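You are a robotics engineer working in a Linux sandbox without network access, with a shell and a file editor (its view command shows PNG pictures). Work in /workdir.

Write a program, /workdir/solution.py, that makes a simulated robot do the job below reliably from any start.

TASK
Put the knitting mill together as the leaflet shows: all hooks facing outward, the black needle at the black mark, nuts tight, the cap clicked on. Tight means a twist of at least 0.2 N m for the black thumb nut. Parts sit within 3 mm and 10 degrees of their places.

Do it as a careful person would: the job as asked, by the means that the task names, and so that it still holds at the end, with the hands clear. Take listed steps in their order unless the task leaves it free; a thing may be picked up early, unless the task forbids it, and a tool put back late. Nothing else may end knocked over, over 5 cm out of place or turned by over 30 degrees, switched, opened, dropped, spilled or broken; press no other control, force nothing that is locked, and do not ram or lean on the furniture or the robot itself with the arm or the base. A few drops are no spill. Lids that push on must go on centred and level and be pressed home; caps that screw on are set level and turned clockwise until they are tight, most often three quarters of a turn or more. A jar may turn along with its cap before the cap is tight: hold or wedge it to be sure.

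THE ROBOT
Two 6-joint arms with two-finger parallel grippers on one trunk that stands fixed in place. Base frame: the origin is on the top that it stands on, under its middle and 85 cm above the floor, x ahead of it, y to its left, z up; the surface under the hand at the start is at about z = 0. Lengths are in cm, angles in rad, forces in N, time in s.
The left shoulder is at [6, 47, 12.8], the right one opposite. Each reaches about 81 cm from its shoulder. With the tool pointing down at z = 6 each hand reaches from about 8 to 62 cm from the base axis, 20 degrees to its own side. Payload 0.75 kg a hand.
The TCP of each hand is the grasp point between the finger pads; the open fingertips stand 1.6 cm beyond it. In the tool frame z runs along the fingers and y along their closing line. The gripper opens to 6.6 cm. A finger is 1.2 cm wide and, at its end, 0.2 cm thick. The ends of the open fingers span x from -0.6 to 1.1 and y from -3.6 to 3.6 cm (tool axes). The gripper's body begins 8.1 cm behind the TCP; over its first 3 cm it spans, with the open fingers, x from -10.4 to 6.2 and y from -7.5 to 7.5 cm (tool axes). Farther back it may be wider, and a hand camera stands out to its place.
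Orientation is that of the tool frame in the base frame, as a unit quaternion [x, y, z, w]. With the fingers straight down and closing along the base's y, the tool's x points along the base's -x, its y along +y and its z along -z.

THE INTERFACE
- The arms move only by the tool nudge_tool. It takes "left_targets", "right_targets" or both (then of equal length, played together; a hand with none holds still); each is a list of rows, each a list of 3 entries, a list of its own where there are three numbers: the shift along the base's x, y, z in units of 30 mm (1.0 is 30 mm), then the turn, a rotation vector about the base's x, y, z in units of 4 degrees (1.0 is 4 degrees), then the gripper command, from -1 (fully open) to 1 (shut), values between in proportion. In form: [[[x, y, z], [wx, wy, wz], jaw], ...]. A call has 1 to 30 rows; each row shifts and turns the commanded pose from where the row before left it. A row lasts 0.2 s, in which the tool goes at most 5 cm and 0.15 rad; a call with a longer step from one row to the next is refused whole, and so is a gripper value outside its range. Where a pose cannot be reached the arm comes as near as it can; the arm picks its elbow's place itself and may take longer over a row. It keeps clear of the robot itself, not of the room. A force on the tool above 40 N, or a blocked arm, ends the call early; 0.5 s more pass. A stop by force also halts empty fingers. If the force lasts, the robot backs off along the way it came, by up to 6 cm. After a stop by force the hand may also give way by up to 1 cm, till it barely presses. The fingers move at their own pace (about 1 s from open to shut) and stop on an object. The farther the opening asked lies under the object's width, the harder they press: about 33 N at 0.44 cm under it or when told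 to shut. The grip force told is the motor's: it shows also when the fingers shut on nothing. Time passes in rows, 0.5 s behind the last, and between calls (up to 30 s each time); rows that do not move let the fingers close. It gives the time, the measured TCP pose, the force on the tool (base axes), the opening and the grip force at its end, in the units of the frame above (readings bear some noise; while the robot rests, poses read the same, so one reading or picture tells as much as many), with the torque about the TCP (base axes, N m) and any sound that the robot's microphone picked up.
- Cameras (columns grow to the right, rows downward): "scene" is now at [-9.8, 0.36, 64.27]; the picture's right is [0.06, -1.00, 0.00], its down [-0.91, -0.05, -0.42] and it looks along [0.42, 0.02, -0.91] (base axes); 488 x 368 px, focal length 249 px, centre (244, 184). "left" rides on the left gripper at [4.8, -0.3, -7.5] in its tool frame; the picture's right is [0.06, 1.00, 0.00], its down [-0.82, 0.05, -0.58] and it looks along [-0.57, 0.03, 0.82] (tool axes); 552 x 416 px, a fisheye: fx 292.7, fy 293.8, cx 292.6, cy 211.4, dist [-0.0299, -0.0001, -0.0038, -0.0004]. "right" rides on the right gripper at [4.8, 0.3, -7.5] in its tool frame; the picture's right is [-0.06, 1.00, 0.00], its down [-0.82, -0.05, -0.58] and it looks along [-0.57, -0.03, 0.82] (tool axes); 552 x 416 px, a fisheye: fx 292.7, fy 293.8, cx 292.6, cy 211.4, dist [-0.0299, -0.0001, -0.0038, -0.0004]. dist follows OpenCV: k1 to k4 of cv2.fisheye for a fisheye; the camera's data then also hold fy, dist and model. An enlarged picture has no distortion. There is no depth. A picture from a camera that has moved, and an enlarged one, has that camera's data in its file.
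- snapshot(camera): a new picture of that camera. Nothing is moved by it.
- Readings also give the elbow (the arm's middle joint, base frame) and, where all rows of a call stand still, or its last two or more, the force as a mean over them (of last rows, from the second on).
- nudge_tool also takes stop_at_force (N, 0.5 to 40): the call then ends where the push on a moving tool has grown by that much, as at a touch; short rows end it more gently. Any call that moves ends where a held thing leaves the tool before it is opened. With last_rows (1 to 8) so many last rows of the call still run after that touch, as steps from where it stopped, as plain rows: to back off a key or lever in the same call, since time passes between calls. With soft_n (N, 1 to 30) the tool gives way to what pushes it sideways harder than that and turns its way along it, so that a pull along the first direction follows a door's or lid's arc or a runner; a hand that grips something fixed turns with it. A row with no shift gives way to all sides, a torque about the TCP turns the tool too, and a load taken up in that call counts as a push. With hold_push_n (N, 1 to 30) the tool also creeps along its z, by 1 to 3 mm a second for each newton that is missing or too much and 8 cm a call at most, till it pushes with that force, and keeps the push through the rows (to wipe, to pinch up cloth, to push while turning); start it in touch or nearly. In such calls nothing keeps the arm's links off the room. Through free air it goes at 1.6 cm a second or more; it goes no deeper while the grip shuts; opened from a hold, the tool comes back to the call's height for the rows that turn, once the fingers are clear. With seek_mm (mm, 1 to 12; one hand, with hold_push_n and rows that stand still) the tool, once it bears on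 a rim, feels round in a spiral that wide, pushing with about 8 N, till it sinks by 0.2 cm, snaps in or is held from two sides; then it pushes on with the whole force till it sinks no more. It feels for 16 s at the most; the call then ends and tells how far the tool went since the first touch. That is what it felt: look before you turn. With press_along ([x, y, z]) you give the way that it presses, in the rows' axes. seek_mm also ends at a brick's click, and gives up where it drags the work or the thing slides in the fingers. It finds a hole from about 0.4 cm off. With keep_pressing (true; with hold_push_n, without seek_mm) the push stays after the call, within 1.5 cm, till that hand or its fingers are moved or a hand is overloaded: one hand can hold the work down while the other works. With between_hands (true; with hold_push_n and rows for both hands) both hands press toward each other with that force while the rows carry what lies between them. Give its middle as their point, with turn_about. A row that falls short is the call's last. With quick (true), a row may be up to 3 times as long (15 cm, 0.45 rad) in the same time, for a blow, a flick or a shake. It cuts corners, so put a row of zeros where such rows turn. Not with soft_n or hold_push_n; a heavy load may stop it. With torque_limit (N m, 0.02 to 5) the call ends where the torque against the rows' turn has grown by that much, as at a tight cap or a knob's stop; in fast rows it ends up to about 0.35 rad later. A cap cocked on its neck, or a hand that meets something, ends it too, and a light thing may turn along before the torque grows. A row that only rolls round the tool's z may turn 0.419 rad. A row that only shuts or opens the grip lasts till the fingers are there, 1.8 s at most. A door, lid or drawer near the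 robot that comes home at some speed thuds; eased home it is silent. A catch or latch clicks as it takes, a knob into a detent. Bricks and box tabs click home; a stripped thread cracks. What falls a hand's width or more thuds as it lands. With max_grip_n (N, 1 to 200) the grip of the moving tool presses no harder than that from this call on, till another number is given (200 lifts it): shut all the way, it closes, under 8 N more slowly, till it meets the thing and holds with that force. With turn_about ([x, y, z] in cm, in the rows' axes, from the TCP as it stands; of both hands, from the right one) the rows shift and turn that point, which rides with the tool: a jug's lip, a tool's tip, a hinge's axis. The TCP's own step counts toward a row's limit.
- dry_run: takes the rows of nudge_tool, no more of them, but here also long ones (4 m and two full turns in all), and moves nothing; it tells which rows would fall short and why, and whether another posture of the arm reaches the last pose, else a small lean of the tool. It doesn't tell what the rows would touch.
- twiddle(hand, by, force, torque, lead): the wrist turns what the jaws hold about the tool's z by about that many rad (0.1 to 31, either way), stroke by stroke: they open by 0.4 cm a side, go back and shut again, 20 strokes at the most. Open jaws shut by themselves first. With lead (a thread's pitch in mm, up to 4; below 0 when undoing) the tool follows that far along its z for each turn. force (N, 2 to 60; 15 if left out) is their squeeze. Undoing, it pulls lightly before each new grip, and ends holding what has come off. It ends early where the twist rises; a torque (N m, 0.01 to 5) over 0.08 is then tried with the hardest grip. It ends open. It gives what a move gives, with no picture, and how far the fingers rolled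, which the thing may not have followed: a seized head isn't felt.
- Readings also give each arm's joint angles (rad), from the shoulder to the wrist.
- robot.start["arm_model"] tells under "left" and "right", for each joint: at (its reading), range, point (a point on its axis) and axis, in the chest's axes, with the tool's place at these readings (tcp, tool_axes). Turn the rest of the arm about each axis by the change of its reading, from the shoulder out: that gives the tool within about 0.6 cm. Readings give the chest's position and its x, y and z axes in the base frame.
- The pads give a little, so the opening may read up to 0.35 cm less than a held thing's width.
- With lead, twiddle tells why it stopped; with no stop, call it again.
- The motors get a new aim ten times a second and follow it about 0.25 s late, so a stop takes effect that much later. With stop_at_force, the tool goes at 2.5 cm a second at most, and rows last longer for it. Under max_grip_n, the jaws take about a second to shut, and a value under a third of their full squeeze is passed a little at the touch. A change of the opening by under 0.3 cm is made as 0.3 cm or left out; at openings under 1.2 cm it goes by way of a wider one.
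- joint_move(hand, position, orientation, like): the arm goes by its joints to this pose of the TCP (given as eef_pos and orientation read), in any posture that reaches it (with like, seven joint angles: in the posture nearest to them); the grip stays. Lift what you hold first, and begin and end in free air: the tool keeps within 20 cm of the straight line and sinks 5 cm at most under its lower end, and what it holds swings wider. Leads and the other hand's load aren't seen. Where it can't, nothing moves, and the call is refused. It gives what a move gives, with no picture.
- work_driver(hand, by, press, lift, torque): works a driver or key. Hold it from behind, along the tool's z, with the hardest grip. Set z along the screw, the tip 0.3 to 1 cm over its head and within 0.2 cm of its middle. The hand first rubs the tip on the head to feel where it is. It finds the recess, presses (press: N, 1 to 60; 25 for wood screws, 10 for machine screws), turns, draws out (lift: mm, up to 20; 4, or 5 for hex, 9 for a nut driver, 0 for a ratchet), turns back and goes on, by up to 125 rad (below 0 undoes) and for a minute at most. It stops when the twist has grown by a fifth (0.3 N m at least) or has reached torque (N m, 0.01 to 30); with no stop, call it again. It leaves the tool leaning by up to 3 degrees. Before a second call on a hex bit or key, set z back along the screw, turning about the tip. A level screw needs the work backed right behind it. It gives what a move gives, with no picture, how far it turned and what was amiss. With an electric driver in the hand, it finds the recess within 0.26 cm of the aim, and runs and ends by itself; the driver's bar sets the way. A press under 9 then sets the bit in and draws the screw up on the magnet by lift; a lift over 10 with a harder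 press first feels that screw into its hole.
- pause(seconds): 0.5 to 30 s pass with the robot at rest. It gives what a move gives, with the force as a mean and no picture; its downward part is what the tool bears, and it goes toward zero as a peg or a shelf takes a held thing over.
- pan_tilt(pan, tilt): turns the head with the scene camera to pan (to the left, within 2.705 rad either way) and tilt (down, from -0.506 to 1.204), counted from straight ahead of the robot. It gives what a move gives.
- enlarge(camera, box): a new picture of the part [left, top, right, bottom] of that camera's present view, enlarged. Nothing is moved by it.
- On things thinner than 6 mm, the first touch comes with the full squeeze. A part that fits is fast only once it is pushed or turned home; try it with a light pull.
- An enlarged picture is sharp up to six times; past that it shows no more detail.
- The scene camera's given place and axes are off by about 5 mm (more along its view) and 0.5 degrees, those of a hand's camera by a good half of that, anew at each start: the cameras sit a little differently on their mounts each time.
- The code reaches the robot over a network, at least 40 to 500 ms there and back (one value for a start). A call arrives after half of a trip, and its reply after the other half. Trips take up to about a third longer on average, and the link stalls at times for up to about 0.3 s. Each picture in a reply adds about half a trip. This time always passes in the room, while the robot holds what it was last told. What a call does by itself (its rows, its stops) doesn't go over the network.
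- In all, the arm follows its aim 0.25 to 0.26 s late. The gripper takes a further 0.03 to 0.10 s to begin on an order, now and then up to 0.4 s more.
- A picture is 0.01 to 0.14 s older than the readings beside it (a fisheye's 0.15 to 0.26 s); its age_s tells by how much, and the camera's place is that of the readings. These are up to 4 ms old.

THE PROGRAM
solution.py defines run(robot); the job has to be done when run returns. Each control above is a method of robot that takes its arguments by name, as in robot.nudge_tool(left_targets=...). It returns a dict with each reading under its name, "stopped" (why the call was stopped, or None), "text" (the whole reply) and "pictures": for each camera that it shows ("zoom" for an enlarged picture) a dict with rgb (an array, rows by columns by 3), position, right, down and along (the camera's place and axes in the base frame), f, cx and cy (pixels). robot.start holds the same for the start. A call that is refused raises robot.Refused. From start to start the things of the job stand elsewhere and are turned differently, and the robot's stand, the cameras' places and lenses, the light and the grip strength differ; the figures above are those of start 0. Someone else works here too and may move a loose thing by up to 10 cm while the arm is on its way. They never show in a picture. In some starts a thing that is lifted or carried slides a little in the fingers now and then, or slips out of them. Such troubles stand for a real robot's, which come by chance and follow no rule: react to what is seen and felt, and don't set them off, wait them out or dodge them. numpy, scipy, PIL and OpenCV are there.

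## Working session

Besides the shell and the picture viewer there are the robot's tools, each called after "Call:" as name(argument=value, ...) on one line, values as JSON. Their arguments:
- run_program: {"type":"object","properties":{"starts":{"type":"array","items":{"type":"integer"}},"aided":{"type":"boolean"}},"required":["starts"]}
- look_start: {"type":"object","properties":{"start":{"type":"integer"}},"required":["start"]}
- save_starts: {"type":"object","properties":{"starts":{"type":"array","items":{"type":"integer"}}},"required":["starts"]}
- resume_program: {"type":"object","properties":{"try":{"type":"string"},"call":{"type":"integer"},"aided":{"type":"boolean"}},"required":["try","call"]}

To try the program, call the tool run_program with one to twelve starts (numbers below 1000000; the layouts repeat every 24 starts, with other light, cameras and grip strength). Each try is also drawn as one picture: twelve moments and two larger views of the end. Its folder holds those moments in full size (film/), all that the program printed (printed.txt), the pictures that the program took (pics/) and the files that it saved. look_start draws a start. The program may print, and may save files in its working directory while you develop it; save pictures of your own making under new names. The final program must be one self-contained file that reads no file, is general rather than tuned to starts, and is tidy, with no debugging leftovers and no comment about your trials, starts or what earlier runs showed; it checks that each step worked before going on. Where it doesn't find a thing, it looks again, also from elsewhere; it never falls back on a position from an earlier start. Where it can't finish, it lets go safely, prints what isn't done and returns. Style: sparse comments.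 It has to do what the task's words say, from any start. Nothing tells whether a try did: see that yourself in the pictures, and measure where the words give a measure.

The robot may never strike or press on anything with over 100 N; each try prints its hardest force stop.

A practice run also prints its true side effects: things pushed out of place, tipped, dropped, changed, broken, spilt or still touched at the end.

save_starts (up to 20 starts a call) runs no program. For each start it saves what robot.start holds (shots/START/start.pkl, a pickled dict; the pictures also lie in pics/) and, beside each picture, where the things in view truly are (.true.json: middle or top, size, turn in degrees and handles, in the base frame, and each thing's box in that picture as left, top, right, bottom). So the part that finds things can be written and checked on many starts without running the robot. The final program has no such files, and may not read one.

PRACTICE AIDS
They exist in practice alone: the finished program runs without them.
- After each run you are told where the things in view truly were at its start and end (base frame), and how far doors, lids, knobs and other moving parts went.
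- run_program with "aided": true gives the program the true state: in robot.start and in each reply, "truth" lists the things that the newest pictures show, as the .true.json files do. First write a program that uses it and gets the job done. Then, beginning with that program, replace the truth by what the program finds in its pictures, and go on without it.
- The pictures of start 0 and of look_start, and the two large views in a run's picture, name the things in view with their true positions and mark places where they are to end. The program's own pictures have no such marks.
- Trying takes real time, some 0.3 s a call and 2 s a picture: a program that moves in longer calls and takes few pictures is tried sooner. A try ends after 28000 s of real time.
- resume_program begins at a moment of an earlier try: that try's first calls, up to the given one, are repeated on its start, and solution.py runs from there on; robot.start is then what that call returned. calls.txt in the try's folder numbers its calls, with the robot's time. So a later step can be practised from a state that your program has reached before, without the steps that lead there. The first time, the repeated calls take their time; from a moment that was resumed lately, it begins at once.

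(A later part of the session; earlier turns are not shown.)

```bash
cd /workdir && sed -n 920,1400p solution.py
```

```text
# ---------------------------------------------------------------- finding things

def blobs(mask, least):
    labels = ndimage.label(mask)[0]
    found = [np.argwhere(labels[s] == i + 1)[:, ::-1] + (s[1].start, s[0].start)
             for i, s in enumerate(ndimage.find_objects(labels))]
    return sorted((b for b in found if len(b) >= least), key=len, reverse=True)


def circle(P):
    fit = np.linalg.lstsq(np.c_[2 * P[:, :2], np.ones(len(P))], (P[:, :2] ** 2).sum(1), rcond=None)[0]
    return fit[:2], float(np.sqrt(abs(fit[2] + fit[:2] @ fit[:2])))


def spot_drum(view, yaw):
    """The mill's pose from the slots in a view, turned by less than 15 degrees from yaw."""
    light = cv2.GaussianBlur(view.rgb.min(2), (0, 0), 0.7)
    top = SLOTS[0][2, 3]
    best = []
    for level in np.percentile(light, 98.5) * np.array([0.85, 0.75, 0.65]):
        white = (light > level) & (likeness("white", view.rgb) > 0.2)
        for ring in blobs(white, 400)[:5]:
            mask = np.zeros_like(white)
            mask[ring[:, 1], ring[:, 0]] = True
            spots = []
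            for b in blobs(ndimage.binary_fill_holes(mask) & ~mask, 6):
                size = np.ptp(view.on_plane(b, top), axis=0).max()
                if 0.3 < size < 1.4 and light[b[:, 1], b[:, 0]].mean() < 0.8 * level:
                    spots.append(b.mean(0))
            while len(spots) > max(5, len(best)):
                P = view.on_plane(np.array(spots), top)
                middle, radius = circle(P)
                off = abs(np.linalg.norm(P[:, :2] - middle, axis=1) - radius)
                if off.max() < 0.25 and 4 < radius < 5.7:
                    best = spots
                    break
                spots.pop(off.argmax())
    if not best:
        return None
    P = view.on_plane(np.array(best), top)
    middle = circle(P)[0]
    angles = np.arctan2(*(P[:, :2] - middle).T[::-1]) - yaw
    twist = np.angle(np.exp(12j * angles).sum()) / 12
    slots = np.array([SLOTS[k % 12][:3, 3] for k in np.round((angles - twist) / (30 * DEG)).astype(int)])
    guess = pose([*middle, 0], rot(Z * (yaw + twist)))
    prior = np.linalg.cholesky(spread(2, 5)).T * 0.3
    d = least_squares(lambda d: np.r_[(view.project(put(moved(guess, d), slots)) - best).ravel(), prior @ d],
                      np.zeros(6), loss="soft_l1", f_scale=0.3).x
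    return moved(guess, d)


class Patch:
    """A square of a view, thinned out, on which poses of a part are tried."""

    def __init__(self, view, part, middle, others):
        half = 1.25 * part.radius * view.scale(middle)
        steps = np.linspace(-half, half, 64)
        uv = (view.project(middle) + np.stack(np.meshgrid(steps, steps), -1)).reshape(-1, 2)
        self.view, self.part, self.uv = view, part, uv[view.shows(uv, 0)]
        self.eye, self.rays = view.T[:3, 3], view.rays(self.uv)
        self.behind, known = cast(view.hands + list(others), self.eye, self.rays)
        x, y = self.uv.round().astype(int).T
        self.open = {colour: 1.0 * (np.where(known == "hole", "black", known) != colour) for colour in part.colours}
        self.seen = {colour: view.mask(colour)[y, x] * self.open[colour] for colour in part.colours}
        self.faint = dict(self.seen)
        if part is BLUE:  # washed-out blue counts too, except before the board and the clamp ring
            alike = np.isin(known, ("", "teal", "blue"))
            self.faint["blue"] = np.where(alike, self.seen["blue"], view.mask("bluish")[y, x])
        if part is CRANK:  # so does shaded white
            self.faint["white"] = np.maximum(self.seen["white"], view.mask("pale")[y, x] * self.open["white"])

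    def drawn(self, T):
        depth, colours = cast([(self.part.shape, T)], self.eye, self.rays)
        return {c: (colours == c) & (depth < self.behind) for c in self.seen}

    def overlap(self, T):
        drawn = self.drawn(T)
        union = sum(np.maximum(self.open[c], 0.25) @ drawn[c] + self.seen[c] @ ~drawn[c] for c in drawn)
        return sum(self.faint[c] @ drawn[c] for c in drawn) / (union + 1)

    def cover(self, T):
        drawn = self.drawn(T)
        return sum(self.faint[c] @ drawn[c] for c in drawn) / (sum(self.open[c] @ drawn[c] for c in drawn) + 1)

    def rated(self, T, floor, uv):
        """The overlap and pose of the part, turned as T, when it rests at that height and shows about uv."""
        T = raised(T, floor - put(T, self.part.corners)[:, 2].min())
        middle, colour = put(T, self.part.middle), self.part.colours[0]
        goal = self.view.on_plane(uv, middle[2])
        T = moved(T, goal - middle)
        for _ in range(2):
            drawn = self.drawn(T)[colour] & (self.open[colour] > 0)
            if drawn.any():
                T = moved(T, goal - self.view.on_plane(self.uv[drawn].mean(0), middle[2]))
        return self.overlap(T), T


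def candidates(view, part, others, least=0.2, leans=(15, 30)):
    """Rough poses, the likeliest first, from blobs of the part's colour and size within the work area."""
    found, places, mask = [], [], view.mask(part.colours[0])
    for blob in blobs(ndimage.binary_closing(mask > 0.5, iterations=2), 5)[:40] + blobs(mask > 0.7, 8)[:20]:
        blob = blob[::len(blob) // 600 + 1]
        depth, known = cast(view.hands + others, view.T[:3, 3], view.rays(blob))
        under = np.maximum(view.T[2, 3] + view.rays(blob)[:, 2] * depth, BOARD)
        new = np.where(known == "hole", "black", known) != part.colours[0]
        if new.sum() < 4:
            continue
        blob, floor = blob[new], np.percentile(under[new], 30)
        P = view.on_plane(blob, floor + 1)
        (x, y), radius = cv2.minEnclosingCircle(P[:, :2].astype(np.float32))
        if (not (0.3 < radius / part.radius < 1.7 and -8 < x < 55 and abs(y) < 55)
                or any(np.hypot(x - u, y - v) < 0.7 * r for u, v, r in places)):
            continue
        places.append((x, y, radius))
        patch, uv = Patch(view, part, np.array([x, y, floor + 1]), others), blob.mean(0)
        tried = [(*patch.rated(spin(yaw * DEG) @ rest, floor, uv), (way, yaw // 90))
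                 for way, rest in enumerate(part.rests) for yaw in np.arange(0, part.yaws(rest) or 1, 12)]
        score, flat, _ = max(tried, key=lambda t: t[0])
        if score < 0.55 and part.radius > 3:
            tried += [(*patch.rated(pose(R=rot(radial(way * DEG) * lean * DEG)) @ flat, floor, uv), "leaning")
                      for lean in leans for way in range(0, 360, 30)]
        tried.sort(key=lambda t: -t[0])
        rivals = [T for i, (score, T, kind) in enumerate(tried)
                  if i < 3 or (score > 0.8 * tried[0][0] and all(t[2] != kind for t in tried[:i]))]
        found.append((tried[0][0], rivals))
    return [poses for score, poses in sorted(found, key=lambda f: -f[0]) if score > least]


def best_fit(views, part, starts, prior, others, guess=None):
    """The fit, from any of the starts, that agrees best with the edges and colours; it gets a score."""
    middle = put(starts[0], part.middle)
    patch = Patch(views[0], part, middle, others)
    reach = np.clip(0.25 * views[0].scale(middle), 4, 12)
    fits = [Fit(views, part.shape, T if guess is None else guess, prior, others,
                (1.5 * reach, reach, 0.5 * reach + 1, 2.5, 2), T) for T in starts]
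    for fit in fits:
        fit.score, fit.cover = 0.6 * patch.overlap(fit.T) + 0.4 * min(1, fit.share / 0.75), patch.cover(fit.T)
    return max(fits, key=lambda fit: fit.score)


GRID = np.arange(-55, 55, 0.25)


def from_above(view, z):
    """Points of a level plane and their colours."""
    ground = np.stack(np.meshgrid(GRID, GRID, [z], indexing="ij"), -1)[:, :, 0]
    return ground, view.sample(view.project(ground))


def spot_board(view, mill):
    """The grey board that the mill stands on."""
    ground, rgb = from_above(view, BOARD)
    ground = ground[::2, ::2]
    grey = (rgb[..., 0] < 1.15 * rgb[..., 2])[::2, ::2] & (likeness("teal", rgb[::2, ::2]) < 0.5)
    eye = view.T[:3, 3]
    hidden = np.isfinite(cast([(MILL, mill)], eye, unit(ground.reshape(-1, 3) - eye))[0]).reshape(grey.shape)
    labels = ndimage.label(ndimage.binary_opening(grey & ~ndimage.binary_dilation(hidden), iterations=2))[0]
    near = labels[ndimage.binary_dilation(hidden, iterations=5)]
    P = put(inv(mill), ground[np.isin(labels, near[near > 0]) | (hidden & (near.max() == 0))])
    low, high = np.percentile(P, (0.2, 99.8), axis=0) + [[-0.6], [0.6]]
    return [Solid(box((low[0], high[0]), (low[1], high[1]), (0, BOARD)), "board", step=0.3, traced=False)]


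def spot_holders(view, board, mill):
    """Rough poses of the wooden racks on the board, and of the wooden block with its dark hole."""
    ground, rgb = from_above(view, BOARD + 2)
    wood, light = likeness("wood", rgb), rgb.max(2)
    local = put(inv(mill), ground)
    free = (board[0].inset(local) > 1) & (MILL[1].inset(local) < -1)
    best, turn = np.zeros(wood.shape), np.zeros(wood.shape)
    u, v = np.meshgrid(*[np.arange(-42, 43) * 0.25] * 2, indexing="ij")
    for angle in np.arange(-90, 90, 3) * DEG:
        across, along = u * np.cos(angle) + v * np.sin(angle), v * np.cos(angle) - u * np.sin(angle)
        kernels = ((abs(across - at) < half) & (abs(along) < 10.4) for at, half in ((0, 1.2), (-2.6, 0.6), (2.6, 0.6)))
        bar, left, right = (cv2.filter2D(wood, -1, k / k.sum()) for k in kernels)
        score = (bar - np.maximum(left, right)) * free
        turn[score > best] = angle
        best = np.maximum(best, score)
    racks = []
    while best.max() > 0.3 and len(racks) < 3:
        at = np.unravel_index(best.argmax(), best.shape)
        racks.append(pose(ground[at] - 2 * Z, rot(Z * turn[at])))
        free &= (abs(put(inv(racks[-1]), ground))[..., :2] > [4, 19]).any(-1)
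        best *= free
    rim = np.pad(np.zeros((7, 7)), 1, constant_values=1 / 32)
    score = free * cv2.filter2D(wood, -1, rim) * (1 - cv2.blur(light, (3, 3)) / cv2.filter2D(light + 0.01, -1, rim))
    return racks, pose(ground.reshape(-1, 3)[score.argmax()] - 2 * Z, mill[:3, :3]) if score.max() > 0.2 else None


def read_rack(view, guess):
    """A rack's exact pose with the needles that stand in it."""

    def shanks(T, heights):
        points = box((-0.2, 0.2), (-0.1, 0.1), heights)
        rgb = np.array([view.sample(view.project(put(T, points + Y * at))[None]).mean((0, 1))
                        for y in RACK_HOLES for at in (y, y - 1.8 * np.sign(y))])
        red, _, blue = (rgb[::2] / np.median(rgb[rgb[:, 0] >= np.median(rgb[:, 0])], axis=0)).T
        return np.maximum(blue - red, 1 - red), blue

    def needles(T):
        away = spin(np.pi * (T[0, 0] > 0))
        return [(BLUE if blue > 0.75 else BLACK, T @ pose([0, y, 0]) @ away)
                for y, contrast, blue in zip(RACK_HOLES, *shanks(T, (3.8, 4.2, 4.6))) if contrast > 0.3]

    rack = max((guess @ pose([x, y, 0]) for x in (0, -0.3, 0.3) for y in np.arange(-1.8, 1.8, 0.1)),
               key=lambda T: shanks(T, (2.0, 2.3))[0].sum())
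    shape = RACK + [Solid(put(inv(rack) @ T, box((-0.4, 0.4), (-0.3, 0.3), (2, 5))), part.colours[0], step=0.08)
                    for part, T in needles(rack)]
    fit = Fit([view], shape, rack, spread([0.5, 0.5, 0.03], [0.1, 0.1, 2]), reaches=(7, 4, 2.5, 2))
    return fit, needles(fit.T)


# ---------------------------------------------------------------- the bench

class Piece:
    """A part on the bench; its holder is a rack, the mill or an arm."""

    def __init__(self, part, T, holder=None):
        self.part, self.T, self.holder = part, T, holder
        self.seat, self.sits, self.home, self.turned = None, False, False, 0.0

    @property
    def middle(self):
        return put(self.T, self.part.middle)


class Bench:
    """The robot with what it knows of the things before it."""

    def __init__(self, robot):
        self.robot, self.sounds = robot, []
        self.arms = Arm(robot, "left", self.sounds), Arm(robot, "right", self.sounds)
        self.mill, self.head_error, self.wide, self.board = None, np.eye(4), None, None
        self.holders, self.pieces, self.tried, self.parked, self.gain = [], [], [], set(), np.ones(3)

    def things(self, but=None, mill=True):
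        return ([(MILL, self.mill)] * mill + self.holders
                + [(piece.part.shape, piece.T) for piece in self.pieces if piece is not but])

    def obstacles(self, but=None):
        edges = [put(T, s.edges[:, 0]) for shape, T in self.things(but) + [self.board] for s in shape]
        return np.concatenate(edges + [put(self.mill, DRUM_TOP)])

    def ground(self, P):
        (board,), T = self.board
        return np.where(MILL[1].inset(put(inv(self.mill), P)) > 0, DECK, BOARD * (board.inset(put(inv(T), P)) > 0))

    def scene(self, around=None, zoom=3.0):
        if around is None:
            view = self.wide = View(self.robot.snapshot(camera="scene")["pictures"]["scene"], self.gain)
        else:
            reply = self.robot.enlarge(camera="scene", box=self.wide.box(around, zoom))
            view = View(reply["pictures"]["zoom"], self.gain)
        view.T = self.head_error @ view.T
        return view

    def balance(self, view):
        """The gains that give the board its usual colour in a view."""
        P = np.array([(x, y, BOARD) for x in np.arange(-9, 8, 0.5) for y in np.arange(-22, 22, 0.5)])
        P = put(self.mill, P[MILL[1].inset(P) < -1.5])
        rgb = view.sample(view.project(P[view.clear(P, self.things())])[None])[0]
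        rgb = rgb[(np.ptp(rgb, axis=1) < 0.45 * rgb.max(1)) & (rgb.max(1) < 0.97)]
        return GREY / np.median(rgb / rgb[:, 1:2], axis=0) if len(rgb) > 50 else np.ones(3)

    def park(self, *arms):
        for arm in arms:
            if arm not in self.parked:
                up = arm.aloft(arm.true(), max(arm.true()[2, 3], 19))
                arm.fly(*[up] * (up is not None), hand_pose([26, 32 * arm.sign, 26]))
                self.parked.add(arm)

    def route(self, arm, start, end, load=None, but=None):
        """Poses that lead from start to end, with load as points in the tool's frame.

        A load stays low on a short, clear way; otherwise the hand goes over everything.
        """
        P = self.obstacles(but)
        low = at_height(start, max(start[2, 3], end[2, 3]))
        hop = gap(low, end)
        if load is not None and norm(hop[:3]) < 12 and norm(hop[3:]) < 20 * DEG and arm.reaches(low):
            hull = [Solid(load, "", step=9)]
            if all(room(raised(moved(low, s * hop), -1), arm.width, P, hull) > 0.6 for s in np.linspace(0, 1, 16)):
                return [low, end]
        run = end[:2, 3] - start[:2, 3]
        share = np.clip((P[:, :2] - start[:2, 3]) @ run / (run @ run + 1e-6), 0, 1)
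        aside = np.linalg.norm(P[:, :2] - start[:2, 3] - share[:, None] * run, axis=1)
        body = np.concatenate([s.corners for s in fingers(OPEN) + PALM] + [load] * (load is not None))
        top = P[aside < 15, 2].max(initial=BOARD) + 1.5
        ways = [arm.aloft(T, max(T[2, 3], top - (body @ T[2, :3]).min())) for T in (start, end)]
        if any(T is None for T in ways):
            raise Trouble(f"the {arm.side} hand cannot rise high enough")
        return ways + [end]

    def travel(self, arm, end, load=None, but=None):
        self.park(*(other for other in self.arms if other is not arm))
        self.parked.discard(arm)
        arm.fly(*self.route(arm, arm.true(), end, load, but))

    def bases(self):
        """Rough poses of the pink base in a new picture from the head."""
        wide = self.scene()
        for blob in blobs(ndimage.binary_closing(wide.mask("pink") > 0.5, iterations=2), 300)[:3]:
            (x, y), sides, angle = cv2.minAreaRect(wide.on_plane(blob, DECK)[:, :2].astype(np.float32))
            if 14 < min(sides) < 22 and 20 < max(sides) < 30:
                yield pose([x, y, 0], rot(Z * (angle + 90 * (sides[0] > sides[1])) * DEG))

    def find_mill(self):
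        for arm in self.arms:
            up = arm.aloft(arm.true(), min(arm.true()[2, 3] + 7, 39))
            if up is not None:
                arm.fly(up, arm.aloft(hand_pose([33, 30 * arm.sign, 0]), min(up[2, 3], 37)))
            self.park(arm)
        for pan, down in ((0, 1.15), (0, 0.95), (0.6, 1.1), (-0.6, 1.1)):
            self.robot.pan_tilt(pan=pan, tilt=down)
            for base in self.bases():
                view = self.scene(put(base, 4 * Z), 3.2)
                guess = spot_drum(view, heading(base[:3, 0]))
                if guess is None:
                    continue
                guess = min((guess, guess @ spin(np.pi)),
                            key=lambda T: view.sample(view.project(put(T, MARK))[None]).mean())
                fit = Fit([view], MILL, guess, spread(1.5, 0.7), reaches=(6, 4, 2.5, 2))
                if fit.share > 0.3:
                    self.mill = level(fit.T)
                    self.head_error = self.mill @ inv(fit.T)
                    self.wide.T = self.head_error @ self.wide.T
                    self.gain = self.balance(self.wide)
                    self.scene()
                    return
        raise Trouble("the mill's base is not to be seen")

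    def track_mill(self):
        """Follows the mill, with all that sits on it, if it has shifted."""
        self.park(*self.arms)
        riders, back = [piece for piece in self.pieces if piece.holder is MILL], inv(self.mill)
        for base in [self.mill, *self.bases()]:
            base = base @ spin(np.pi * (base[:3, 0] @ self.mill[:3, 0] < 0))
            fit = Fit([self.scene(put(base, 4 * Z), 3.2)], MILL, base, spread([0.5, 0.5, 0.01], [0.02, 0.02, 2]),
                      [(piece.part.shape, base @ back @ piece.T) for piece in riders], (9, 6, 4, 2.5, 2))
            if fit.share > 0.3:
                self.mill = level(fit.T)
                for piece in riders:
                    piece.T = self.mill @ back @ piece.T
                return
        raise Trouble("the mill's base is not to be seen")

    def review(self):
        """Forgets the pieces that the head's camera no longer shows on the mill."""
        view = self.scene(put(self.mill, 5 * Z), 3.5)
        for piece in [piece for piece in self.pieces if piece.holder is MILL]:
            fit = best_fit([view], piece.part, [piece.T], spread(0.12, 1.5), self.things(piece))
            if fit.cover < (0.25 if "black" in piece.part.colours else 0.1 if piece.part is BLUE else 0.05):
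                self.pieces.remove(piece)

    def missing(self, part):
        return sum(seat.part is part for seat in SEATS) - sum(piece.part is part for piece in self.pieces)

    def survey(self):
        """Notes the board, its holders and every loose part that the head's camera shows."""
        self.board = spot_board(self.wide, self.mill), self.mill
        racks, block = spot_holders(self.wide, self.board[0], self.mill)
        self.holders = [(BLOCK, block)] * (block is not None)
        self.pieces = [piece for piece in self.pieces if piece.holder is MILL]
        for guess in racks:
            fit, needles = read_rack(self.scene(put(guess, 3 * Z), 4), guess)
            if fit.share > 0.12:
                self.holders.append((RACK, fit.T))
                self.pieces += [Piece(part, T, RACK) for part, T in needles]
        for part in (YELLOW, TEAL, CRANK, RED, ORANGE, GREEN, THUMB_NUT, BLACK, BLUE):
            if self.missing(part) > 0:
                self.spot(self.wide, self.scene, part, self.missing(part))

    def search(self, part):
        """Looks for a part more closely, and then from the hands."""
        self.park(*self.arms)
        for x, y in itertools.product((24, 4, 42), (0, 22, -22, 42, -42)):
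            if self.spot(self.scene([x, y, BOARD], 3.5), self.scene, part, 1):
                return True
        lookouts = (26, 20, -90), (18, 6, -45), (36, 6, -135), (12, 22, -90)
        for arm, (x, y, yaw) in itertools.product(self.arms, lookouts):
            self.travel(arm, hand_pose([x, y * arm.sign, 19], yaw * arm.sign))
            if self.spot(arm.look(), arm.look, part, 1):
                return True
        return False

    def spot(self, view, enlarge, part, wanted):
        """Adds the pieces of a kind that a view shows, each checked in an enlargement."""
        found = 0
        for rough in candidates(view, part, self.things(), 0.05, ())[:wanted + 4]:
            middle = put(rough[0], part.middle)
            close = enlarge(middle, np.clip(110 / part.radius / view.scale(middle), 1.4, 6))
            for starts in candidates(close, part, self.things())[:2]:
                fit = self.fit_loose(close, part, starts, self.things())
                shown = close.shows(close.project(put(fit.T, part.corners))).mean()
                if fit.score > 0.62 and shown > 0.7 and found < wanted:
                    self.pieces.append(Piece(part, self.set_down(close, part, fit.T, self.things(), 25).T))
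                    found += 1
            if found == wanted:
                break
        return found

    def fit_loose(self, view, part, starts, others, shift=1.0):
        """The best fit from the starts; a middling one is tried again, turned about the part's own axis."""
        def fitted(T):
            prior = spread([shift, shift, 0.5], [3, 3, 10 if part.yaws(T) else 0.1], pivot=T[:3, :3] @ part.middle)
            return best_fit([view], part, [T], prior, others)

        fit = max(map(fitted, starts), key=lambda fit: fit.score)
        if 0.3 < fit.score < 0.85 and part in (TEAL, CRANK, GREEN):
            patch = Patch(view, part, put(fit.T, part.middle), others)
            rival = fitted(max((fit.T @ spin(a * DEG) for a in range(0, part.period, 12)), key=patch.overlap))
            fit = rival if rival.score > fit.score + 0.05 else fit
        return fit

    def set_down(self, view, part, T, others, doubt):
        """Fits a part again as one that lies flat, if it lies on one level and leans by less than doubt degrees."""
        P = put(T, part.corners)
        levels = self.ground(P[P[:, 2] < P[:, 2].min() + 0.45 + 0.1 * part.radius])
        rest = max(part.rests, key=lambda rest: rest[2, :3] @ T[2, :3])
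        free = self.fit_loose(view, part, [T], others, 0.3)
        corners, ray = put(free.T, part.corners), put(free.T, part.middle) - view.T[:3, 3]
        free.T = moved(free.T, ray / ray[2] * max(0, np.percentile(self.ground(corners) - corners[:, 2], 90)))
        if abs(levels - np.median(levels)).mean() > 0.1 or rest[2, :3] @ T[2, :3] < np.cos(doubt * DEG):
            return free
        flat = spin(rotvec(T[:3, :3] @ rest[:3, :3].T)[2]) @ raised(rest, np.median(levels) - BOARD)
        middle = view.on_plane(view.project(put(T, part.middle)), put(flat, part.middle)[2])
        flat = moved(flat, middle - put(flat, part.middle))
        prior = spread([0.5, 0.5, 0.05], [0.7, 0.7, 5 if part.yaws(flat) else 0.1], pivot=flat[:3, :3] @ part.middle)
        fit = best_fit([view], part, [flat], prior, others)
        return fit if fit.score > free.score - (0.07 if part.radius > 3 else 0.15) else free

    def see_mill(self, arm, *views, rough=False, learn=True):
        """Sharpens the arm's calibration on the mill in its views; gives the mill's pose as they show it."""
        guess = spot_drum(views[0], heading(self.mill[:3, 0])) if rough else self.mill
        if guess is None:
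            return None
        others = self.things(mill=False)
        fit = Fit(views, MILL, guess, spread(1, 3) if rough else spread(0.4, 1.5), others,
                  (4, 2.5, 2) if rough else (9, 6, 4, 2.5, 2))
        if fit.count < 80 or fit.share < 0.25:
            return None
        if not learn:
            return fit.T
        before = views[0].T
        arm.calibrate(views[0], fit, self.mill)
        for view in views:
            arm.place(view)
        return Fit(views, MILL, self.mill, spread(0.08, 0.15), others, (2.5, 2), views[0].T @ inv(before) @ fit.T).T

    def calibrate(self, arm):
        s, gains = arm.sign, []
        self.parked.discard(arm)
        stands = [((0, 7, 21), -90, 0), ((-2, 4, 18), 0, 0), ((3, 4, 17), -160, 0), ((0, 6, 15), -90, -10),
                  ((-4, 2, 14), 40, 10), ((-10, 22, 16), -60, 20), ((-12, 12, 16), -40, 15)]
        for (x, y, z), yaw, lean in stands:
            arm.fly(hand_pose(self.mill[:3, 3] + [x, s * y, z], s * yaw, lean))
            view = arm.look()
            if len(gains) < 2:
                arm.see_fingers(view)
            if self.see_mill(arm, view, rough=len(gains) < 3) is not None:
                gains.append(self.balance(view))
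        self.park(arm)
        if len(gains) < 4:
            raise Trouble(f"the {arm.side} camera does not show the mill well enough")
        arm.gain = arm.gain * np.median(gains, axis=0)


# ---------------------------------------------------------------- planning

HOVER = 3.5


class Plan:
    """Which arm takes a piece by which grasp, where it lies and where it goes."""

    def __init__(self, cost, arm, piece, grasp, start, seat, turn):
        self.cost, self.arm, self.piece, self.grasp = cost, arm, piece, grasp
        self.start, self.seat, self.turn = start, seat, turn

    def repeats(self, other):
        off = gap(self.start @ self.grasp.T, other.start @ other.grasp.T)
```

```bash
cd /workdir && sed -n 1400,1935p solution.py
```

```text
        off = gap(self.start @ self.grasp.T, other.start @ other.grasp.T)
        return self.arm is other.arm and norm(off[:3]) < 1 and norm(off[3:]) < 10 * DEG


def room(tool, opening, points, load=()):
    """The least gap between the points and the hand with its load."""
    solids = [*fingers(round(opening, 1)), *PALM, *load]
    lowest = min(put(tool, s.corners)[:, 2].min() for s in solids)
    local = put(inv(tool), points[points[:, 2] > lowest])
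    gaps = [2.0]
    for solid in solids:
        near = local[((local > solid.corners.min(0) - 1) & (local < solid.corners.max(0) + 1)).all(1)]
        gaps += [-solid.depth(near).max()] if len(near) else []
    return min(gaps)


def stance_cost(bench, arm, tool, opening, rise, points):
    """What speaks against the hand being at a pose and rising from it; infinite if it cannot."""
    if tool[2, 2] > -0.3 or abs(tool[2, 1]) > 0.72:
        return np.inf
    tips = put(tool, np.concatenate([s.corners for s in fingers(round(opening, 1))]))
    palm = put(tool, np.concatenate([s.corners for s in PALM]))
    sunk = (bench.ground(tips) - tips[:, 2]).max()
    if sunk > 0.35 or (palm[:, 2] - bench.ground(palm)).min() < 1.2:
        return np.inf
    gap_left = room(tool, opening, points)
    q = arm.angles(tool) if gap_left > -0.15 else None
    high = None if q is None else arm.angles(raised(tool, rise))
    if high is None:
        return np.inf
    margin = min((np.minimum(a - arm.limits[:, 0], arm.limits[:, 1] - a)).min() for a in (q, high))
    return (12 * max(0, 0.55 - gap_left) ** 2 + 15 * max(0, 0.1 - gap_left) + 8 * max(0, sunk)
            + 3 * max(0, 0.15 - margin) + 0.15 * abs(q[5]) + 4 * max(0, tool[2, 2] + 0.62) + 8 * tool[2, 1] ** 2
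            + 0.4 * abs(q[3]) + 0.04 * max(0, norm(tool[:2, 3] - arm.points[0, :2]) - 42))


def planner(bench, piece, seats):
    """A function that gives all ways to carry the piece from a pose to one of the seats, the best first."""
    part, points = piece.part, bench.obstacles(piece)
    own = np.concatenate([s.edges[:, 0] for s in part.shape])
    grasps = [grasp for grasp in part.grasps if seats and not (grasp.play and seats[0].entry)
              and room(grasp.T, grasp.width + grasp.play + 0.3, own) >= -0.05]

    def around(T):
        return points[np.linalg.norm(points - put(T, part.middle), axis=1) < 24]

    near = {seat: around(bench.mill @ seat.T) for seat in seats}

    @functools.cache
    def best_place(grasp, arm):
        places = []
        for seat, turn in itertools.product(seats, part.turns):
            tool = raised(bench.mill @ seat.T @ turn @ grasp.T, seat.release)
            rise = seat.entry + seat.lookout + 0.5 - seat.release
            places.append((seat.cost + stance_cost(bench, arm, tool, grasp.width + 0.7, rise, near[seat]), seat, turn))
        return min(places, key=lambda place: place[0])

    def plans(start):
        found, beside = [], around(start)
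        for grasp, arm in itertools.product(grasps, bench.arms):
            picks = sorted(((stance_cost(bench, arm, T @ grasp.T, grasp.opening, HOVER, beside), T)
                            for T in start @ part.turns), key=lambda pick: pick[0])
            if picks[0][0] < np.inf:
                more, seat, turn = best_place(grasp, arm)
                found += [Plan(grasp.cost + cost + more, arm, piece, grasp, T, seat, turn)
                          for cost, T in picks[:3] if cost + more < np.inf]
        for plan in found:
            plan.cost += 0.6 * sum(map(plan.repeats, bench.tried))
        return sorted(found, key=lambda plan: plan.cost)

    return plans


def clearings(bench, piece, rest):
    """Poses, in the mill's frame, in which a piece can rest like that on an empty part of the board."""
    points = put(inv(bench.mill), bench.obstacles(piece))
    points = points[points[:, 2] > BOARD + 0.1, :2]
    rest = moved(rest, -put(rest, piece.part.middle) * [1, 1, 0])
    for xs, ys in ((range(-6, 6), range(18, 30)), (range(-6, 6), range(-29, -17)), (range(-14, -11), range(-4, 5))):
        free, x, y = max((np.linalg.norm(points - (x, y), axis=1).min(), x, y) for x in xs for y in ys)
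        for yaw in range(0, piece.part.yaws(rest) or 1, 45) if free > piece.part.radius else ():
            yield pose([x, y, 0], rot(Z * yaw * DEG)) @ rest


def straight(piece, seat):
    """The seat, if the piece may go there at once; a tipped counter is stood up first, to show its window."""
    return [] if piece.part is ORANGE and tilt(piece.T) > 45 * DEG else [seat]


def stands(bench, piece):
    """Where a part that lies on its side can be stood up for a new grip; one on its head is turned half way."""
    if piece.part in (CRANK, ORANGE) and tilt(piece.T) > 45 * DEG:
        rest = piece.part.rests[1 if tilt(piece.T) > 135 * DEG else 0]
        return [Seat(piece.part, T, 0.0, 0.1, holder=None) for T in clearings(bench, piece, rest)]
    if piece.part is GREEN and piece.holder is not MILL:
        socket = SEATS[-1]
        return [Seat(GREEN, socket.T @ key, socket.entry, 0.0, socket.landmark, socket.lookout, cost=2)
                for key in GREEN.keys[1:]]
    if piece.part not in (BLUE, BLACK) or piece.holder is RACK:
        return []
    holes = [T @ pose([0, y, 0]) for shape, T in bench.holders if shape is RACK for y in RACK_HOLES]
    empty = [T for T in holes if all(norm(other.T[:3, 3] - T[:3, 3]) > 1 for other in bench.pieces)]
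    return [Seat(piece.part, inv(bench.mill) @ T @ key, 2.0, cost=2, holder=RACK)
            for T in empty for key in piece.part.keys]


def free_spots(bench, piece, seat):
    """Places on the board where a piece can be laid so that further grips get it to its seat."""
    rest = max(piece.part.rests, key=lambda rest: rest[2, :3] @ piece.T[2, :3])
    if piece.part in (BLUE, BLACK, GREEN) and rest is piece.part.rests[0]:
        return []  # it would topple
    onward = planner(bench, piece, straight(piece, seat) + stands(bench, piece))
    return [Seat(piece.part, T, 0.0, 0.1, cost=3 + plan.cost, holder=None) for T in clearings(bench, piece, rest)
            for plan in onward(bench.mill @ T)[:1]]


# ---------------------------------------------------------------- the work

TWISTS = 0.29, 0.27, 0.25, 0.21  # N m beyond the wrist's own friction that count as tight, grip by grip
THREAD = 12 * np.pi  # rad from the thread's start down to the lug
SLACK = 0.25  # cm by which a part may read short of its seat
NUDGES = [(0, 0), (0, 0), *(0.13 * radial(a * DEG)[:2] for a in (0, 180, 90, 270))]


class Fitter(Bench):

    def __init__(self, robot):
        super().__init__(robot)
        self.plan, self.gripped, self.held = None, None, None

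    def clear_base(self, seat):
        """A plan that takes the guide out of the way, if it lies on the base before its turn."""
        for piece in self.pieces:
            if piece.part is GREEN and seat.part is not GREEN and piece.holder is None:
                if MILL[1].inset(put(inv(self.mill) @ piece.T, GREEN.corners)).max() > 0.5:
                    found = planner(self, piece, free_spots(self, piece, SEATS[-1]))(piece.T)
                    return next(filter(self.adopt, found), None)
        return None

    def adopt(self, plan):
        """Takes up a plan, unless the robot's own body is in its way."""
        arm, tool = plan.arm, plan.start @ plan.grasp.T
        arm.jaw = plan.grasp.opening
        if tool[0, 3] < 16 and arm.meets_robot(*self.route(arm, arm.true(), tool)):
            return False
        self.tried.append(plan)
        return True

    def choose(self, seat):
        """The plan for a seat: straight there if possible, else by way of a stand or a free spot."""
        def loose():
            free = sorted((p for p in self.pieces if p.part is seat.part and p.seat is None), key=lambda p: p.middle[1])
            return [p for p in self.pieces if p.seat is seat] or free

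        if not loose() and not self.search(seat.part):
            raise Trouble(f"no {seat.part.name} is to be seen")
        found = []
        for places, limit in ((lambda p: straight(p, seat), 2.5), (lambda p: stands(self, p), 6),
                              (lambda p: free_spots(self, p, seat), np.inf)):
            for piece in loose():
                found += planner(self, piece, places(piece))(piece.T)
                found.sort(key=lambda plan: plan.cost)
                while found and found[0].cost < limit:
                    plan = found.pop(0)
                    if self.adopt(plan):
                        return plan
        raise Trouble(f"no grip is found for the {seat.part.name}")

    def close_look(self, arm, part, T, also=()):
        return arm.look(np.concatenate([put(T, part.corners), *also]), 3.5)

    def standing(self, view, piece, starts, prior):
        """Fits a piece in its hole, turned if it clearly is; on the mill a needle's hook is too faint to tell."""
        part, others = piece.part, self.things(piece)
        fit = best_fit([view], part, starts, prior, others)
        keys = part.keys[1:] if part is GREEN or piece.holder is RACK else []
        rivals = [best_fit([view], part, [fit.T @ key], prior, others) for key in keys]
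        return max([fit] + rivals, key=lambda rival: rival.score + 0.05 * (rival is fit))

    def inspect(self, arm, piece, T):
        """Where the hand's camera shows a piece that should lie at T."""
        part, others = piece.part, self.things(piece)
        view = self.close_look(arm, part, T)
        if piece.holder is RACK:
            fit = self.standing(view, piece, [T], spread([0.12, 0.12, 0.05], [0.7, 0.7, 2], pivot=6 * Z))
        elif piece.holder is MILL:
            fit = self.standing(view, piece, [T], spread([0.08, 0.08, 0.05], [2.5, 2.5, 2], pivot=Z))
        else:
            fit = self.fit_loose(view, part, [T], others, 0.5)
            if fit.score < 0.88 and part.radius > 3:
                middle = pose(put(T, part.middle))
                leaning = [moved(middle, np.r_[0, 0, 0, radial(a * DEG) * 20 * DEG]) @ inv(middle) @ T
                           for a in range(0, 360, 60)]
                rival = self.fit_loose(view, part, leaning, others, 0.5)
                fit = rival if rival.score > fit.score + 0.05 else fit
            fit = self.set_down(view, part, fit.T, others, 8 if part.radius > 3 else 25)
            for starts in candidates(view, part, others)[:1] if fit.score < 0.8 or part is ORANGE else ():
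                rival = self.set_down(view, part, self.fit_loose(view, part, starts, others).T, others, 25)
                rival.T = min((rival.T @ turn for turn in part.turns), key=lambda S: norm(gap(T, S)))
                fit = rival if rival.score > max(fit.score + 0.05, 0.62) else fit
        if fit.score < 0.4 and not (piece.holder and fit.cover > 0.25 and fit.share > 0.3):
            self.pieces.remove(piece)
            raise Trouble(f"the {part.name} is not where it was")
        return fit.T

    def take(self, plan):
        """Grips and lifts the piece; tells whether it lay as planned."""
        arm, piece, grasp = plan.arm, plan.piece, plan.grasp
        self.travel(arm, raised(plan.start @ grasp.T, HOVER))
        piece.T = self.inspect(arm, piece, plan.start)
        off, tool = gap(plan.start, piece.T), piece.T @ grasp.T
        if (norm(off[:2]) > 0.8 or norm(off[3:5]) > 8 * DEG or abs(off[5]) > 20 * DEG
                or not arm.reaches(tool, raised(tool, HOVER))):
            return False
        plan.start = piece.T
        arm.sink(raised(tool, 0.6), 0.9, 0.12, tries=3)
        arm.go(tool, speed=0.5, free=False, still=2)
        if arm.true()[2, 3] > tool[2, 3] + 0.35:
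            raise Trouble(f"the fingers did not get round the {piece.part.name}")
        width = arm.grip(0, 200)
        if not grasp.width - 0.4 < width < grasp.width + grasp.play + 0.3:
            raise Trouble(f"the {piece.part.name} was missed")
        centre = pose(grasp.centre)
        nominal = inv(grasp.T) @ centre
        off = gap(nominal, inv(arm.true()) @ piece.T @ centre)
        self.gripped = moved(nominal, off * [1, 0, 1, 0, 1, 0]) @ inv(centre)  # the pads square up the rest
        piece.holder, piece.seat, self.plan, self.held = arm, None, plan, self.gripped
        arm.go(raised(tool, 2.6), speed=0.6, free=False)
        self.still_held()
        return True

    def still_held(self):
        if self.plan.arm.width < self.plan.grasp.width - 0.45:
            raise Trouble(f"the {self.plan.piece.part.name} slipped from the fingers")

    def see_held(self, plan, view):
        """Measures the piece's pose in the hand: as it was gripped, unless it has clearly slid."""
        piece, tool = plan.piece, plan.arm.true()
        T, others = tool @ self.gripped, self.things(piece)
        lever, swivel = T[:3, :3] @ plan.grasp.centre, 5 if piece.part in (YELLOW, THUMB_NUT) else 1.2
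        pivot = pose(T[:3, 3] + lever, tool[:3, :3])
        slides = [pivot @ pose([x, 0, z], rot(Y * a * DEG)) @ inv(pivot) @ T
                  for x, z, a in ((0, 0, 0), (0, 0.4, 0), (0.3, 0, 0), (-0.3, 0, 0), (0, 0, 7), (0, 0, -7))]
        fit = best_fit([view], piece.part, [T], spread([0.1, 0.06, 0.1], [0.5, 2, swivel], tool, lever), others)
        usual = spread([0.3, 0.06, 0.4], [0.5, 7, swivel], tool, lever)
        slid = best_fit([view], piece.part, slides, usual, others, T)
        odds = gap(T, slid.T) @ usual @ gap(T, slid.T)
        if slid.score > fit.score + np.clip(0.03 * odds, 0.09, 0.25):  # a far slide needs more proof
            fit, self.gripped = slid, inv(tool) @ slid.T
        piece.T, self.held = fit.T, inv(tool) @ fit.T

    def aim(self, plan):
        """Looks at the mill and at what the hand holds; gives the pose that the piece is to get."""
        arm, piece, seat = plan.arm, plan.piece, plan.seat
        self.still_held()
        views = [arm.look()]
        if piece.part not in (YELLOW, TEAL):
            mouth = put(self.mill @ seat.T, disc(1.6, seat.entry, seat.entry, 8))
            views.append(self.close_look(arm, piece.part, arm.true() @ self.held, [mouth]))
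        piece.T = arm.true() @ self.held
        mill = self.see_mill(arm, *views)
        self.see_held(plan, views[-1])
        if seat.holder is not MILL:
            return self.mill @ seat.T @ plan.turn
        if mill is None or norm(gap(self.mill @ seat.T, mill @ seat.T)[:3]) > 0.7:
            raise Trouble("the mill is not where it was")
        if seat.landmark is not None:
            shape, T = seat.landmark
            shift, clarity = align(views[-1], shape, mill @ T, [(piece.part.shape, piece.T)])
            mill = moved(mill, shift * (clarity > 1.15))
        return mill @ seat.T @ plan.turn

    def lower(self, arm, end, start, stop):
        """Takes the held piece down by stages between two heights over the end; gives the height that it got to."""
        above = np.inf
        firm = self.plan.piece.part is not YELLOW  # a fingertip would wedge between that ring and the drum
        for height in [*np.arange(start, stop + 0.3, -1.1), *(stop - 0.3 * np.arange(4))]:
            ran = arm.go(raised(end, height) @ inv(self.held), speed=0.5, free=False, still=2)
            before, above = above, (arm.true() @ self.held)[2, 3] - end[2, 3]
            stuck = not ran or (above - height > 0.45 and before - above < 0.15)
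            if stuck or (above < stop + SLACK and (height < stop or not firm)):
                break
        self.still_held()
        return above

    def wiggle(self, arm, end, above, stop):
        """Works a piece on that has caught part way; drawn up, it would jam and lift the mill."""
        back = heading(gap(arm.true() @ self.held, end))
        for turn, way in itertools.product((0, 0.6, -0.6), (0, 90, -90, 180)):
            aside = moved(end, np.r_[0.1 * radial(back + way * DEG), 0, 0, turn * DEG])
            arm.go(raised(aside, above + 0.15) @ inv(self.held), speed=0.5, free=False, still=2)
            above = self.lower(arm, aside, above - 0.35, stop)
            if above < stop + SLACK:
                return True
        return False

    def insert(self, plan):
        """Brings the held piece into its seat; gives its pose there and whether it was felt to get down."""
        arm, seat, part = plan.arm, plan.seat, plan.piece.part
        end = self.mill @ seat.T @ plan.turn
        over = raised(end, seat.entry + seat.lookout) @ inv(self.held)
        self.travel(arm, over, put(self.held, part.corners), plan.piece)
        for nudge in NUDGES:
            end = moved(self.aim(plan), nudge)
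            if part is THUMB_NUT and (tilt(plan.piece.T) > 5 * DEG or norm(self.held[:2, 3]) > 0.3):
                raise Trouble("the nut sits askew in the fingers")
            points = put(self.held, [-7 * X, 7 * X] if part is TEAL else [0 * X])
            arm.sink(raised(end, seat.entry + 0.3) @ inv(self.held), 0.5, 0.06, points)
            above = self.lower(arm, end, seat.entry - 0.25, seat.release)
            if above < seat.release + SLACK or seat.holder is None:
                return end, True
            if above < seat.entry - 0.4:
                return end, self.wiggle(arm, end, above, seat.release)
            arm.go(raised(end, seat.entry + seat.lookout + 0.4) @ inv(self.held), speed=0.8, free=False, still=3)
        raise Trouble(f"the {part.name} does not go in")

    def let_go(self, arm):
        tool = arm.true()
        arm.ease()
        arm.grip(min(OPEN, arm.width + 0.85))
        back = tool @ pose(-HOVER * Z)
        if arm.reaches(back):
            arm.go(back, speed=1.0, free=False, still=2)

    def clicked(self):
        return self.sounds[-1:] == ["snap"]

    def click_on(self, arm, piece):
        """Presses on the cap with the shut fingers, harder by steps, until it is heard to snap on."""
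        points = self.obstacles(piece)
        turn = min(RED.turns, key=lambda turn: stance_cost(self, arm, piece.T @ turn @ PRESS, 0, HOVER, points))
        for _ in range(3):
            if self.clicked():
                return
            arm.jaw = 2.5
            self.travel(arm, raised(piece.T @ turn @ PRESS, 2.0), but=piece)
            self.see_mill(arm, arm.look())
            seen = self.check(arm, piece)
            tool = moved(piece.T @ turn @ PRESS, gap(piece.T, seen)[:2])
            arm.grip(0)
            arm.sink(raised(tool, 0.5), 0.5, 0.08)
            for force in range(0, 80, 4):
                if not arm.go(tool, speed=0.3, free=False, still=3, push=force):
                    break
                if self.clicked() or arm.reply[arm.side + "_wrist_force"][2] > 33 or gap(tool, arm.true())[2] < -0.4:
                    break
            arm.ease()
            arm.go(raised(tool, 2.0), speed=1.0, free=False, still=2)

    def carry(self, plan):
        """Takes the held piece to the plan's seat; a nut is started on its thread and stays in the fingers."""
        arm, piece, seat = plan.arm, plan.piece, plan.seat
        if piece.part is RED:
            self.sounds.clear()
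        piece.T, down = self.insert(plan)
        self.plan = None
        piece.holder, piece.seat = seat.holder, seat if seat in SEATS else None
        if piece.part is THUMB_NUT:
            arm.roll(1.5, 0.2)
            arm.ease()
            piece.turned = 1.5
        else:
            self.let_go(arm)
        return down

    def check(self, arm, piece, slack=0.7):
        """Makes sure that a piece is down on its seat and faces the right way; gives its pose as seen."""
        view = self.close_look(arm, piece.part, piece.T)
        starts = [raised(piece.T, z) for z in np.arange(0, piece.seat.entry + 0.3, 0.8)]
        fit = self.standing(view, piece, starts, spread([0.08, 0.08, 0.3], [1.5, 1.5, 3]))
        off = gap(piece.T, fit.T)
        proud = off[2] > slack and piece.part is not YELLOW  # the clamp ring takes that one down
        if fit.cover < 0.3 or proud or abs(off[5]) > 45 * DEG:
            piece.T, piece.sits = fit.T, False
            raise Trouble(f"the {piece.part.name} is not on its seat")
        return fit.T

    def centre_on(self, arm, piece, pad, clearance):
        """Brings the open fingers round a nut on its stud, pad cm along them and clearance above the lug."""
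        T = raised(self.mill @ piece.seat.T, 0.6 * max(0, 1 - piece.turned / THREAD))
        tool = arm.true()
        under = moved(T, gap(T, tool)[:2])
        places = [T, under, *(moved(under, 0.35 * radial(a * DEG)) for a in range(0, 360, 60))]
        starts = [place @ spin(a * DEG) for a in (-10, 0, 10) for place in places]
        fit = best_fit([self.close_look(arm, THUMB_NUT, T)], THUMB_NUT, starts, spread([0.3, 0.3, 0.1], [0.5, 0.5, 15]),
                       self.things(piece))
        if fit.share < 0.2:
            raise Trouble("the nut is not on its stud")
        place = [*fit.T[:2, 3], piece.seat.T[2, 3] + 1.5 + clearance]
        goal = hand_pose(place, heading(-tool[:3, 0]) / DEG) @ pose(-pad * X)
        if norm(gap(tool, goal)[:2]) > 0.08 or abs(gap(tool, goal)[2]) > 0.15:
            arm.go(raised(goal, 0.6), speed=1.0)
            arm.sink(goal, 0.3, 0.07, tries=3)
            arm.ease()
        return goal

    def run_down(self, arm, piece):
        """Turns a nut stroke by stroke until the twist rises or the fingers slide round it."""
        tool = None
        for stroke in range(12):
            arm.grip(4.1)
            look = stroke % 3 == 0 or norm(gap(tool, arm.true())[:3]) > 0.25
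            arm.roll(-2.8 - arm.q[5] * arm.spin, still=3 * look)
            if look:
                tool = self.centre_on(arm, piece, 0.0, 0.6)
            width = arm.grip(0, 20)
            if width < 2.3:
                raise Trouble("the nut was missed")
            before, fast = arm.q[5], np.clip(THREAD - 2 - piece.turned, 0, 5.6)
            ran = all(arm.roll(angle, step, torque_limit=limit)
                      for angle, step, limit in ((fast, 0.4, 0.2), (min(5.6 - fast, 3.2), 0.1, 0.12)) if angle > 0.05)
            piece.turned += abs(arm.q[5] - before)
            slid = arm.width < width - 0.04 or norm(gap(tool, arm.true())[:2]) > 0.3
            if not ran or (slid and piece.turned > THREAD - 1):
                return
            arm.drag.append(arm.reply[arm.side + "_torque"][2])
        raise Trouble("the nut does not come to rest on the lug")

    def cinch(self, arm, piece):
        """Turns a nut on in small steps with the hardest grip; gives the greatest twist that it took."""
        arm.grip(4.1)
        arm.roll(-1.5 - arm.q[5] * arm.spin, still=3)
        self.centre_on(arm, piece, 0.35, 0.35)
        width, torques, twist = arm.grip(0, 200), [], 0.0
        while len(torques) < 30 and twist < TWISTS[0] and arm.width > max(width - 0.06, 2.3):
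            arm.roll(0.03, still=3)
            torques.append(arm.reply[arm.side + "_torque"][2])
            if len(torques) >= 3:
                twist = max(twist, np.mean(torques[-3:]) - np.mean(arm.drag))
            if len(torques) > 9 and twist < 0.07:
                break
        piece.turned += 0.03 * len(torques)
        arm.roll(-0.03)
        return twist

    def tighten(self, arm, piece):
        if arm in self.parked:
            arm.jaw = 4.1
            self.travel(arm, hand_pose(put(self.mill @ piece.seat.T, 4 * Z), -70 * arm.sign), but=piece)
        twist = 0.0
        for enough in TWISTS:
            if twist < 0.07:
                self.run_down(arm, piece)
            twist = max(twist, self.cinch(arm, piece))
            if twist >= enough:
                arm.grip(3.0)
                self.let_go(arm)
                return
        raise Trouble("the nut does not get tight")

    def work_on(self, seat):
        """One go at a seat."""
        piece = next((p for p in self.pieces if p.seat is seat and p.sits), None)
        arm = min(self.arms, key=lambda arm: norm(put(self.mill, seat.T[:3, 3]) - arm.points[0]))
        if piece is None:
            plan = self.clear_base(seat) or self.choose(seat)
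            arm, piece = plan.arm, plan.piece
            if not self.take(plan):
                return
            down = self.carry(plan)
            if plan.seat is not seat:
                return
            piece.sits = True
            if seat.part is not THUMB_NUT:
                self.check(arm, piece, 0.7 if down else SLACK)
        if seat.part is RED:
            self.click_on(arm, piece)
        if seat.part is THUMB_NUT:
            self.tighten(arm, piece)
            self.track_mill()
        piece.home, self.tried = True, []

    def put_back(self):
        """Sets down what a hand still holds where it was taken, and opens the hands."""
        plan = self.plan
        if plan is not None and plan.arm.width > plan.grasp.width - 0.45:
            arm, tool = plan.arm, plan.start @ inv(self.held)
            self.travel(arm, raised(tool, HOVER), put(self.held, plan.piece.part.corners), plan.piece)
            arm.sink(raised(tool, 2.3), 0.5, 0.06, put(self.held, [0 * X]))
            self.lower(arm, plan.start, 1.7, 0)
        self.plan = None
        for arm in self.arms:
            if arm not in self.parked:
                self.let_go(arm)

    def open_seats(self):
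        done = [piece.seat for piece in self.pieces if piece.home]
        return [seat for seat in SEATS if seat not in done]

    def take_stock(self):
        self.put_back()
        self.track_mill()
        self.review()
        self.survey()

    def prepare(self):
        self.find_mill()
        self.survey()
        for arm in self.arms:
            self.calibrate(arm)

    def assemble(self):
        goes, sure = dict.fromkeys(SEATS, 0), True
        while self.open_seats():
            seat = self.open_seats()[0]
            goes[seat] += 1 if sure else 0.5
            if goes[seat] > 13:
                raise Trouble(f"the {seat.part.name} could not be fitted")
            try:
                if sure:
                    self.work_on(seat)
                if not sure or not self.open_seats():
                    self.take_stock()
                sure = True
            except (Trouble, self.robot.Refused):
                self.tried += self.tried[-1:] * 2 * sure
                sure = False


def run(robot):
    fitter = Fitter(robot)
    try:
        fitter.prepare()
        fitter.assemble()
    except (Trouble, robot.Refused) as trouble:
        print(f"Stopped: {trouble}.")
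        with contextlib.suppress(Trouble, robot.Refused):
            fitter.put_back()
            fitter.park(*fitter.arms)
    left = [seat.part.name for seat in fitter.open_seats()]
    if left:
        print("Not fitted:", ", ".join(left))
    elif not fitter.clicked():
        print("All parts are on, but the cap was not heard to click.")
    else:
        print("The mill is put together.")
```

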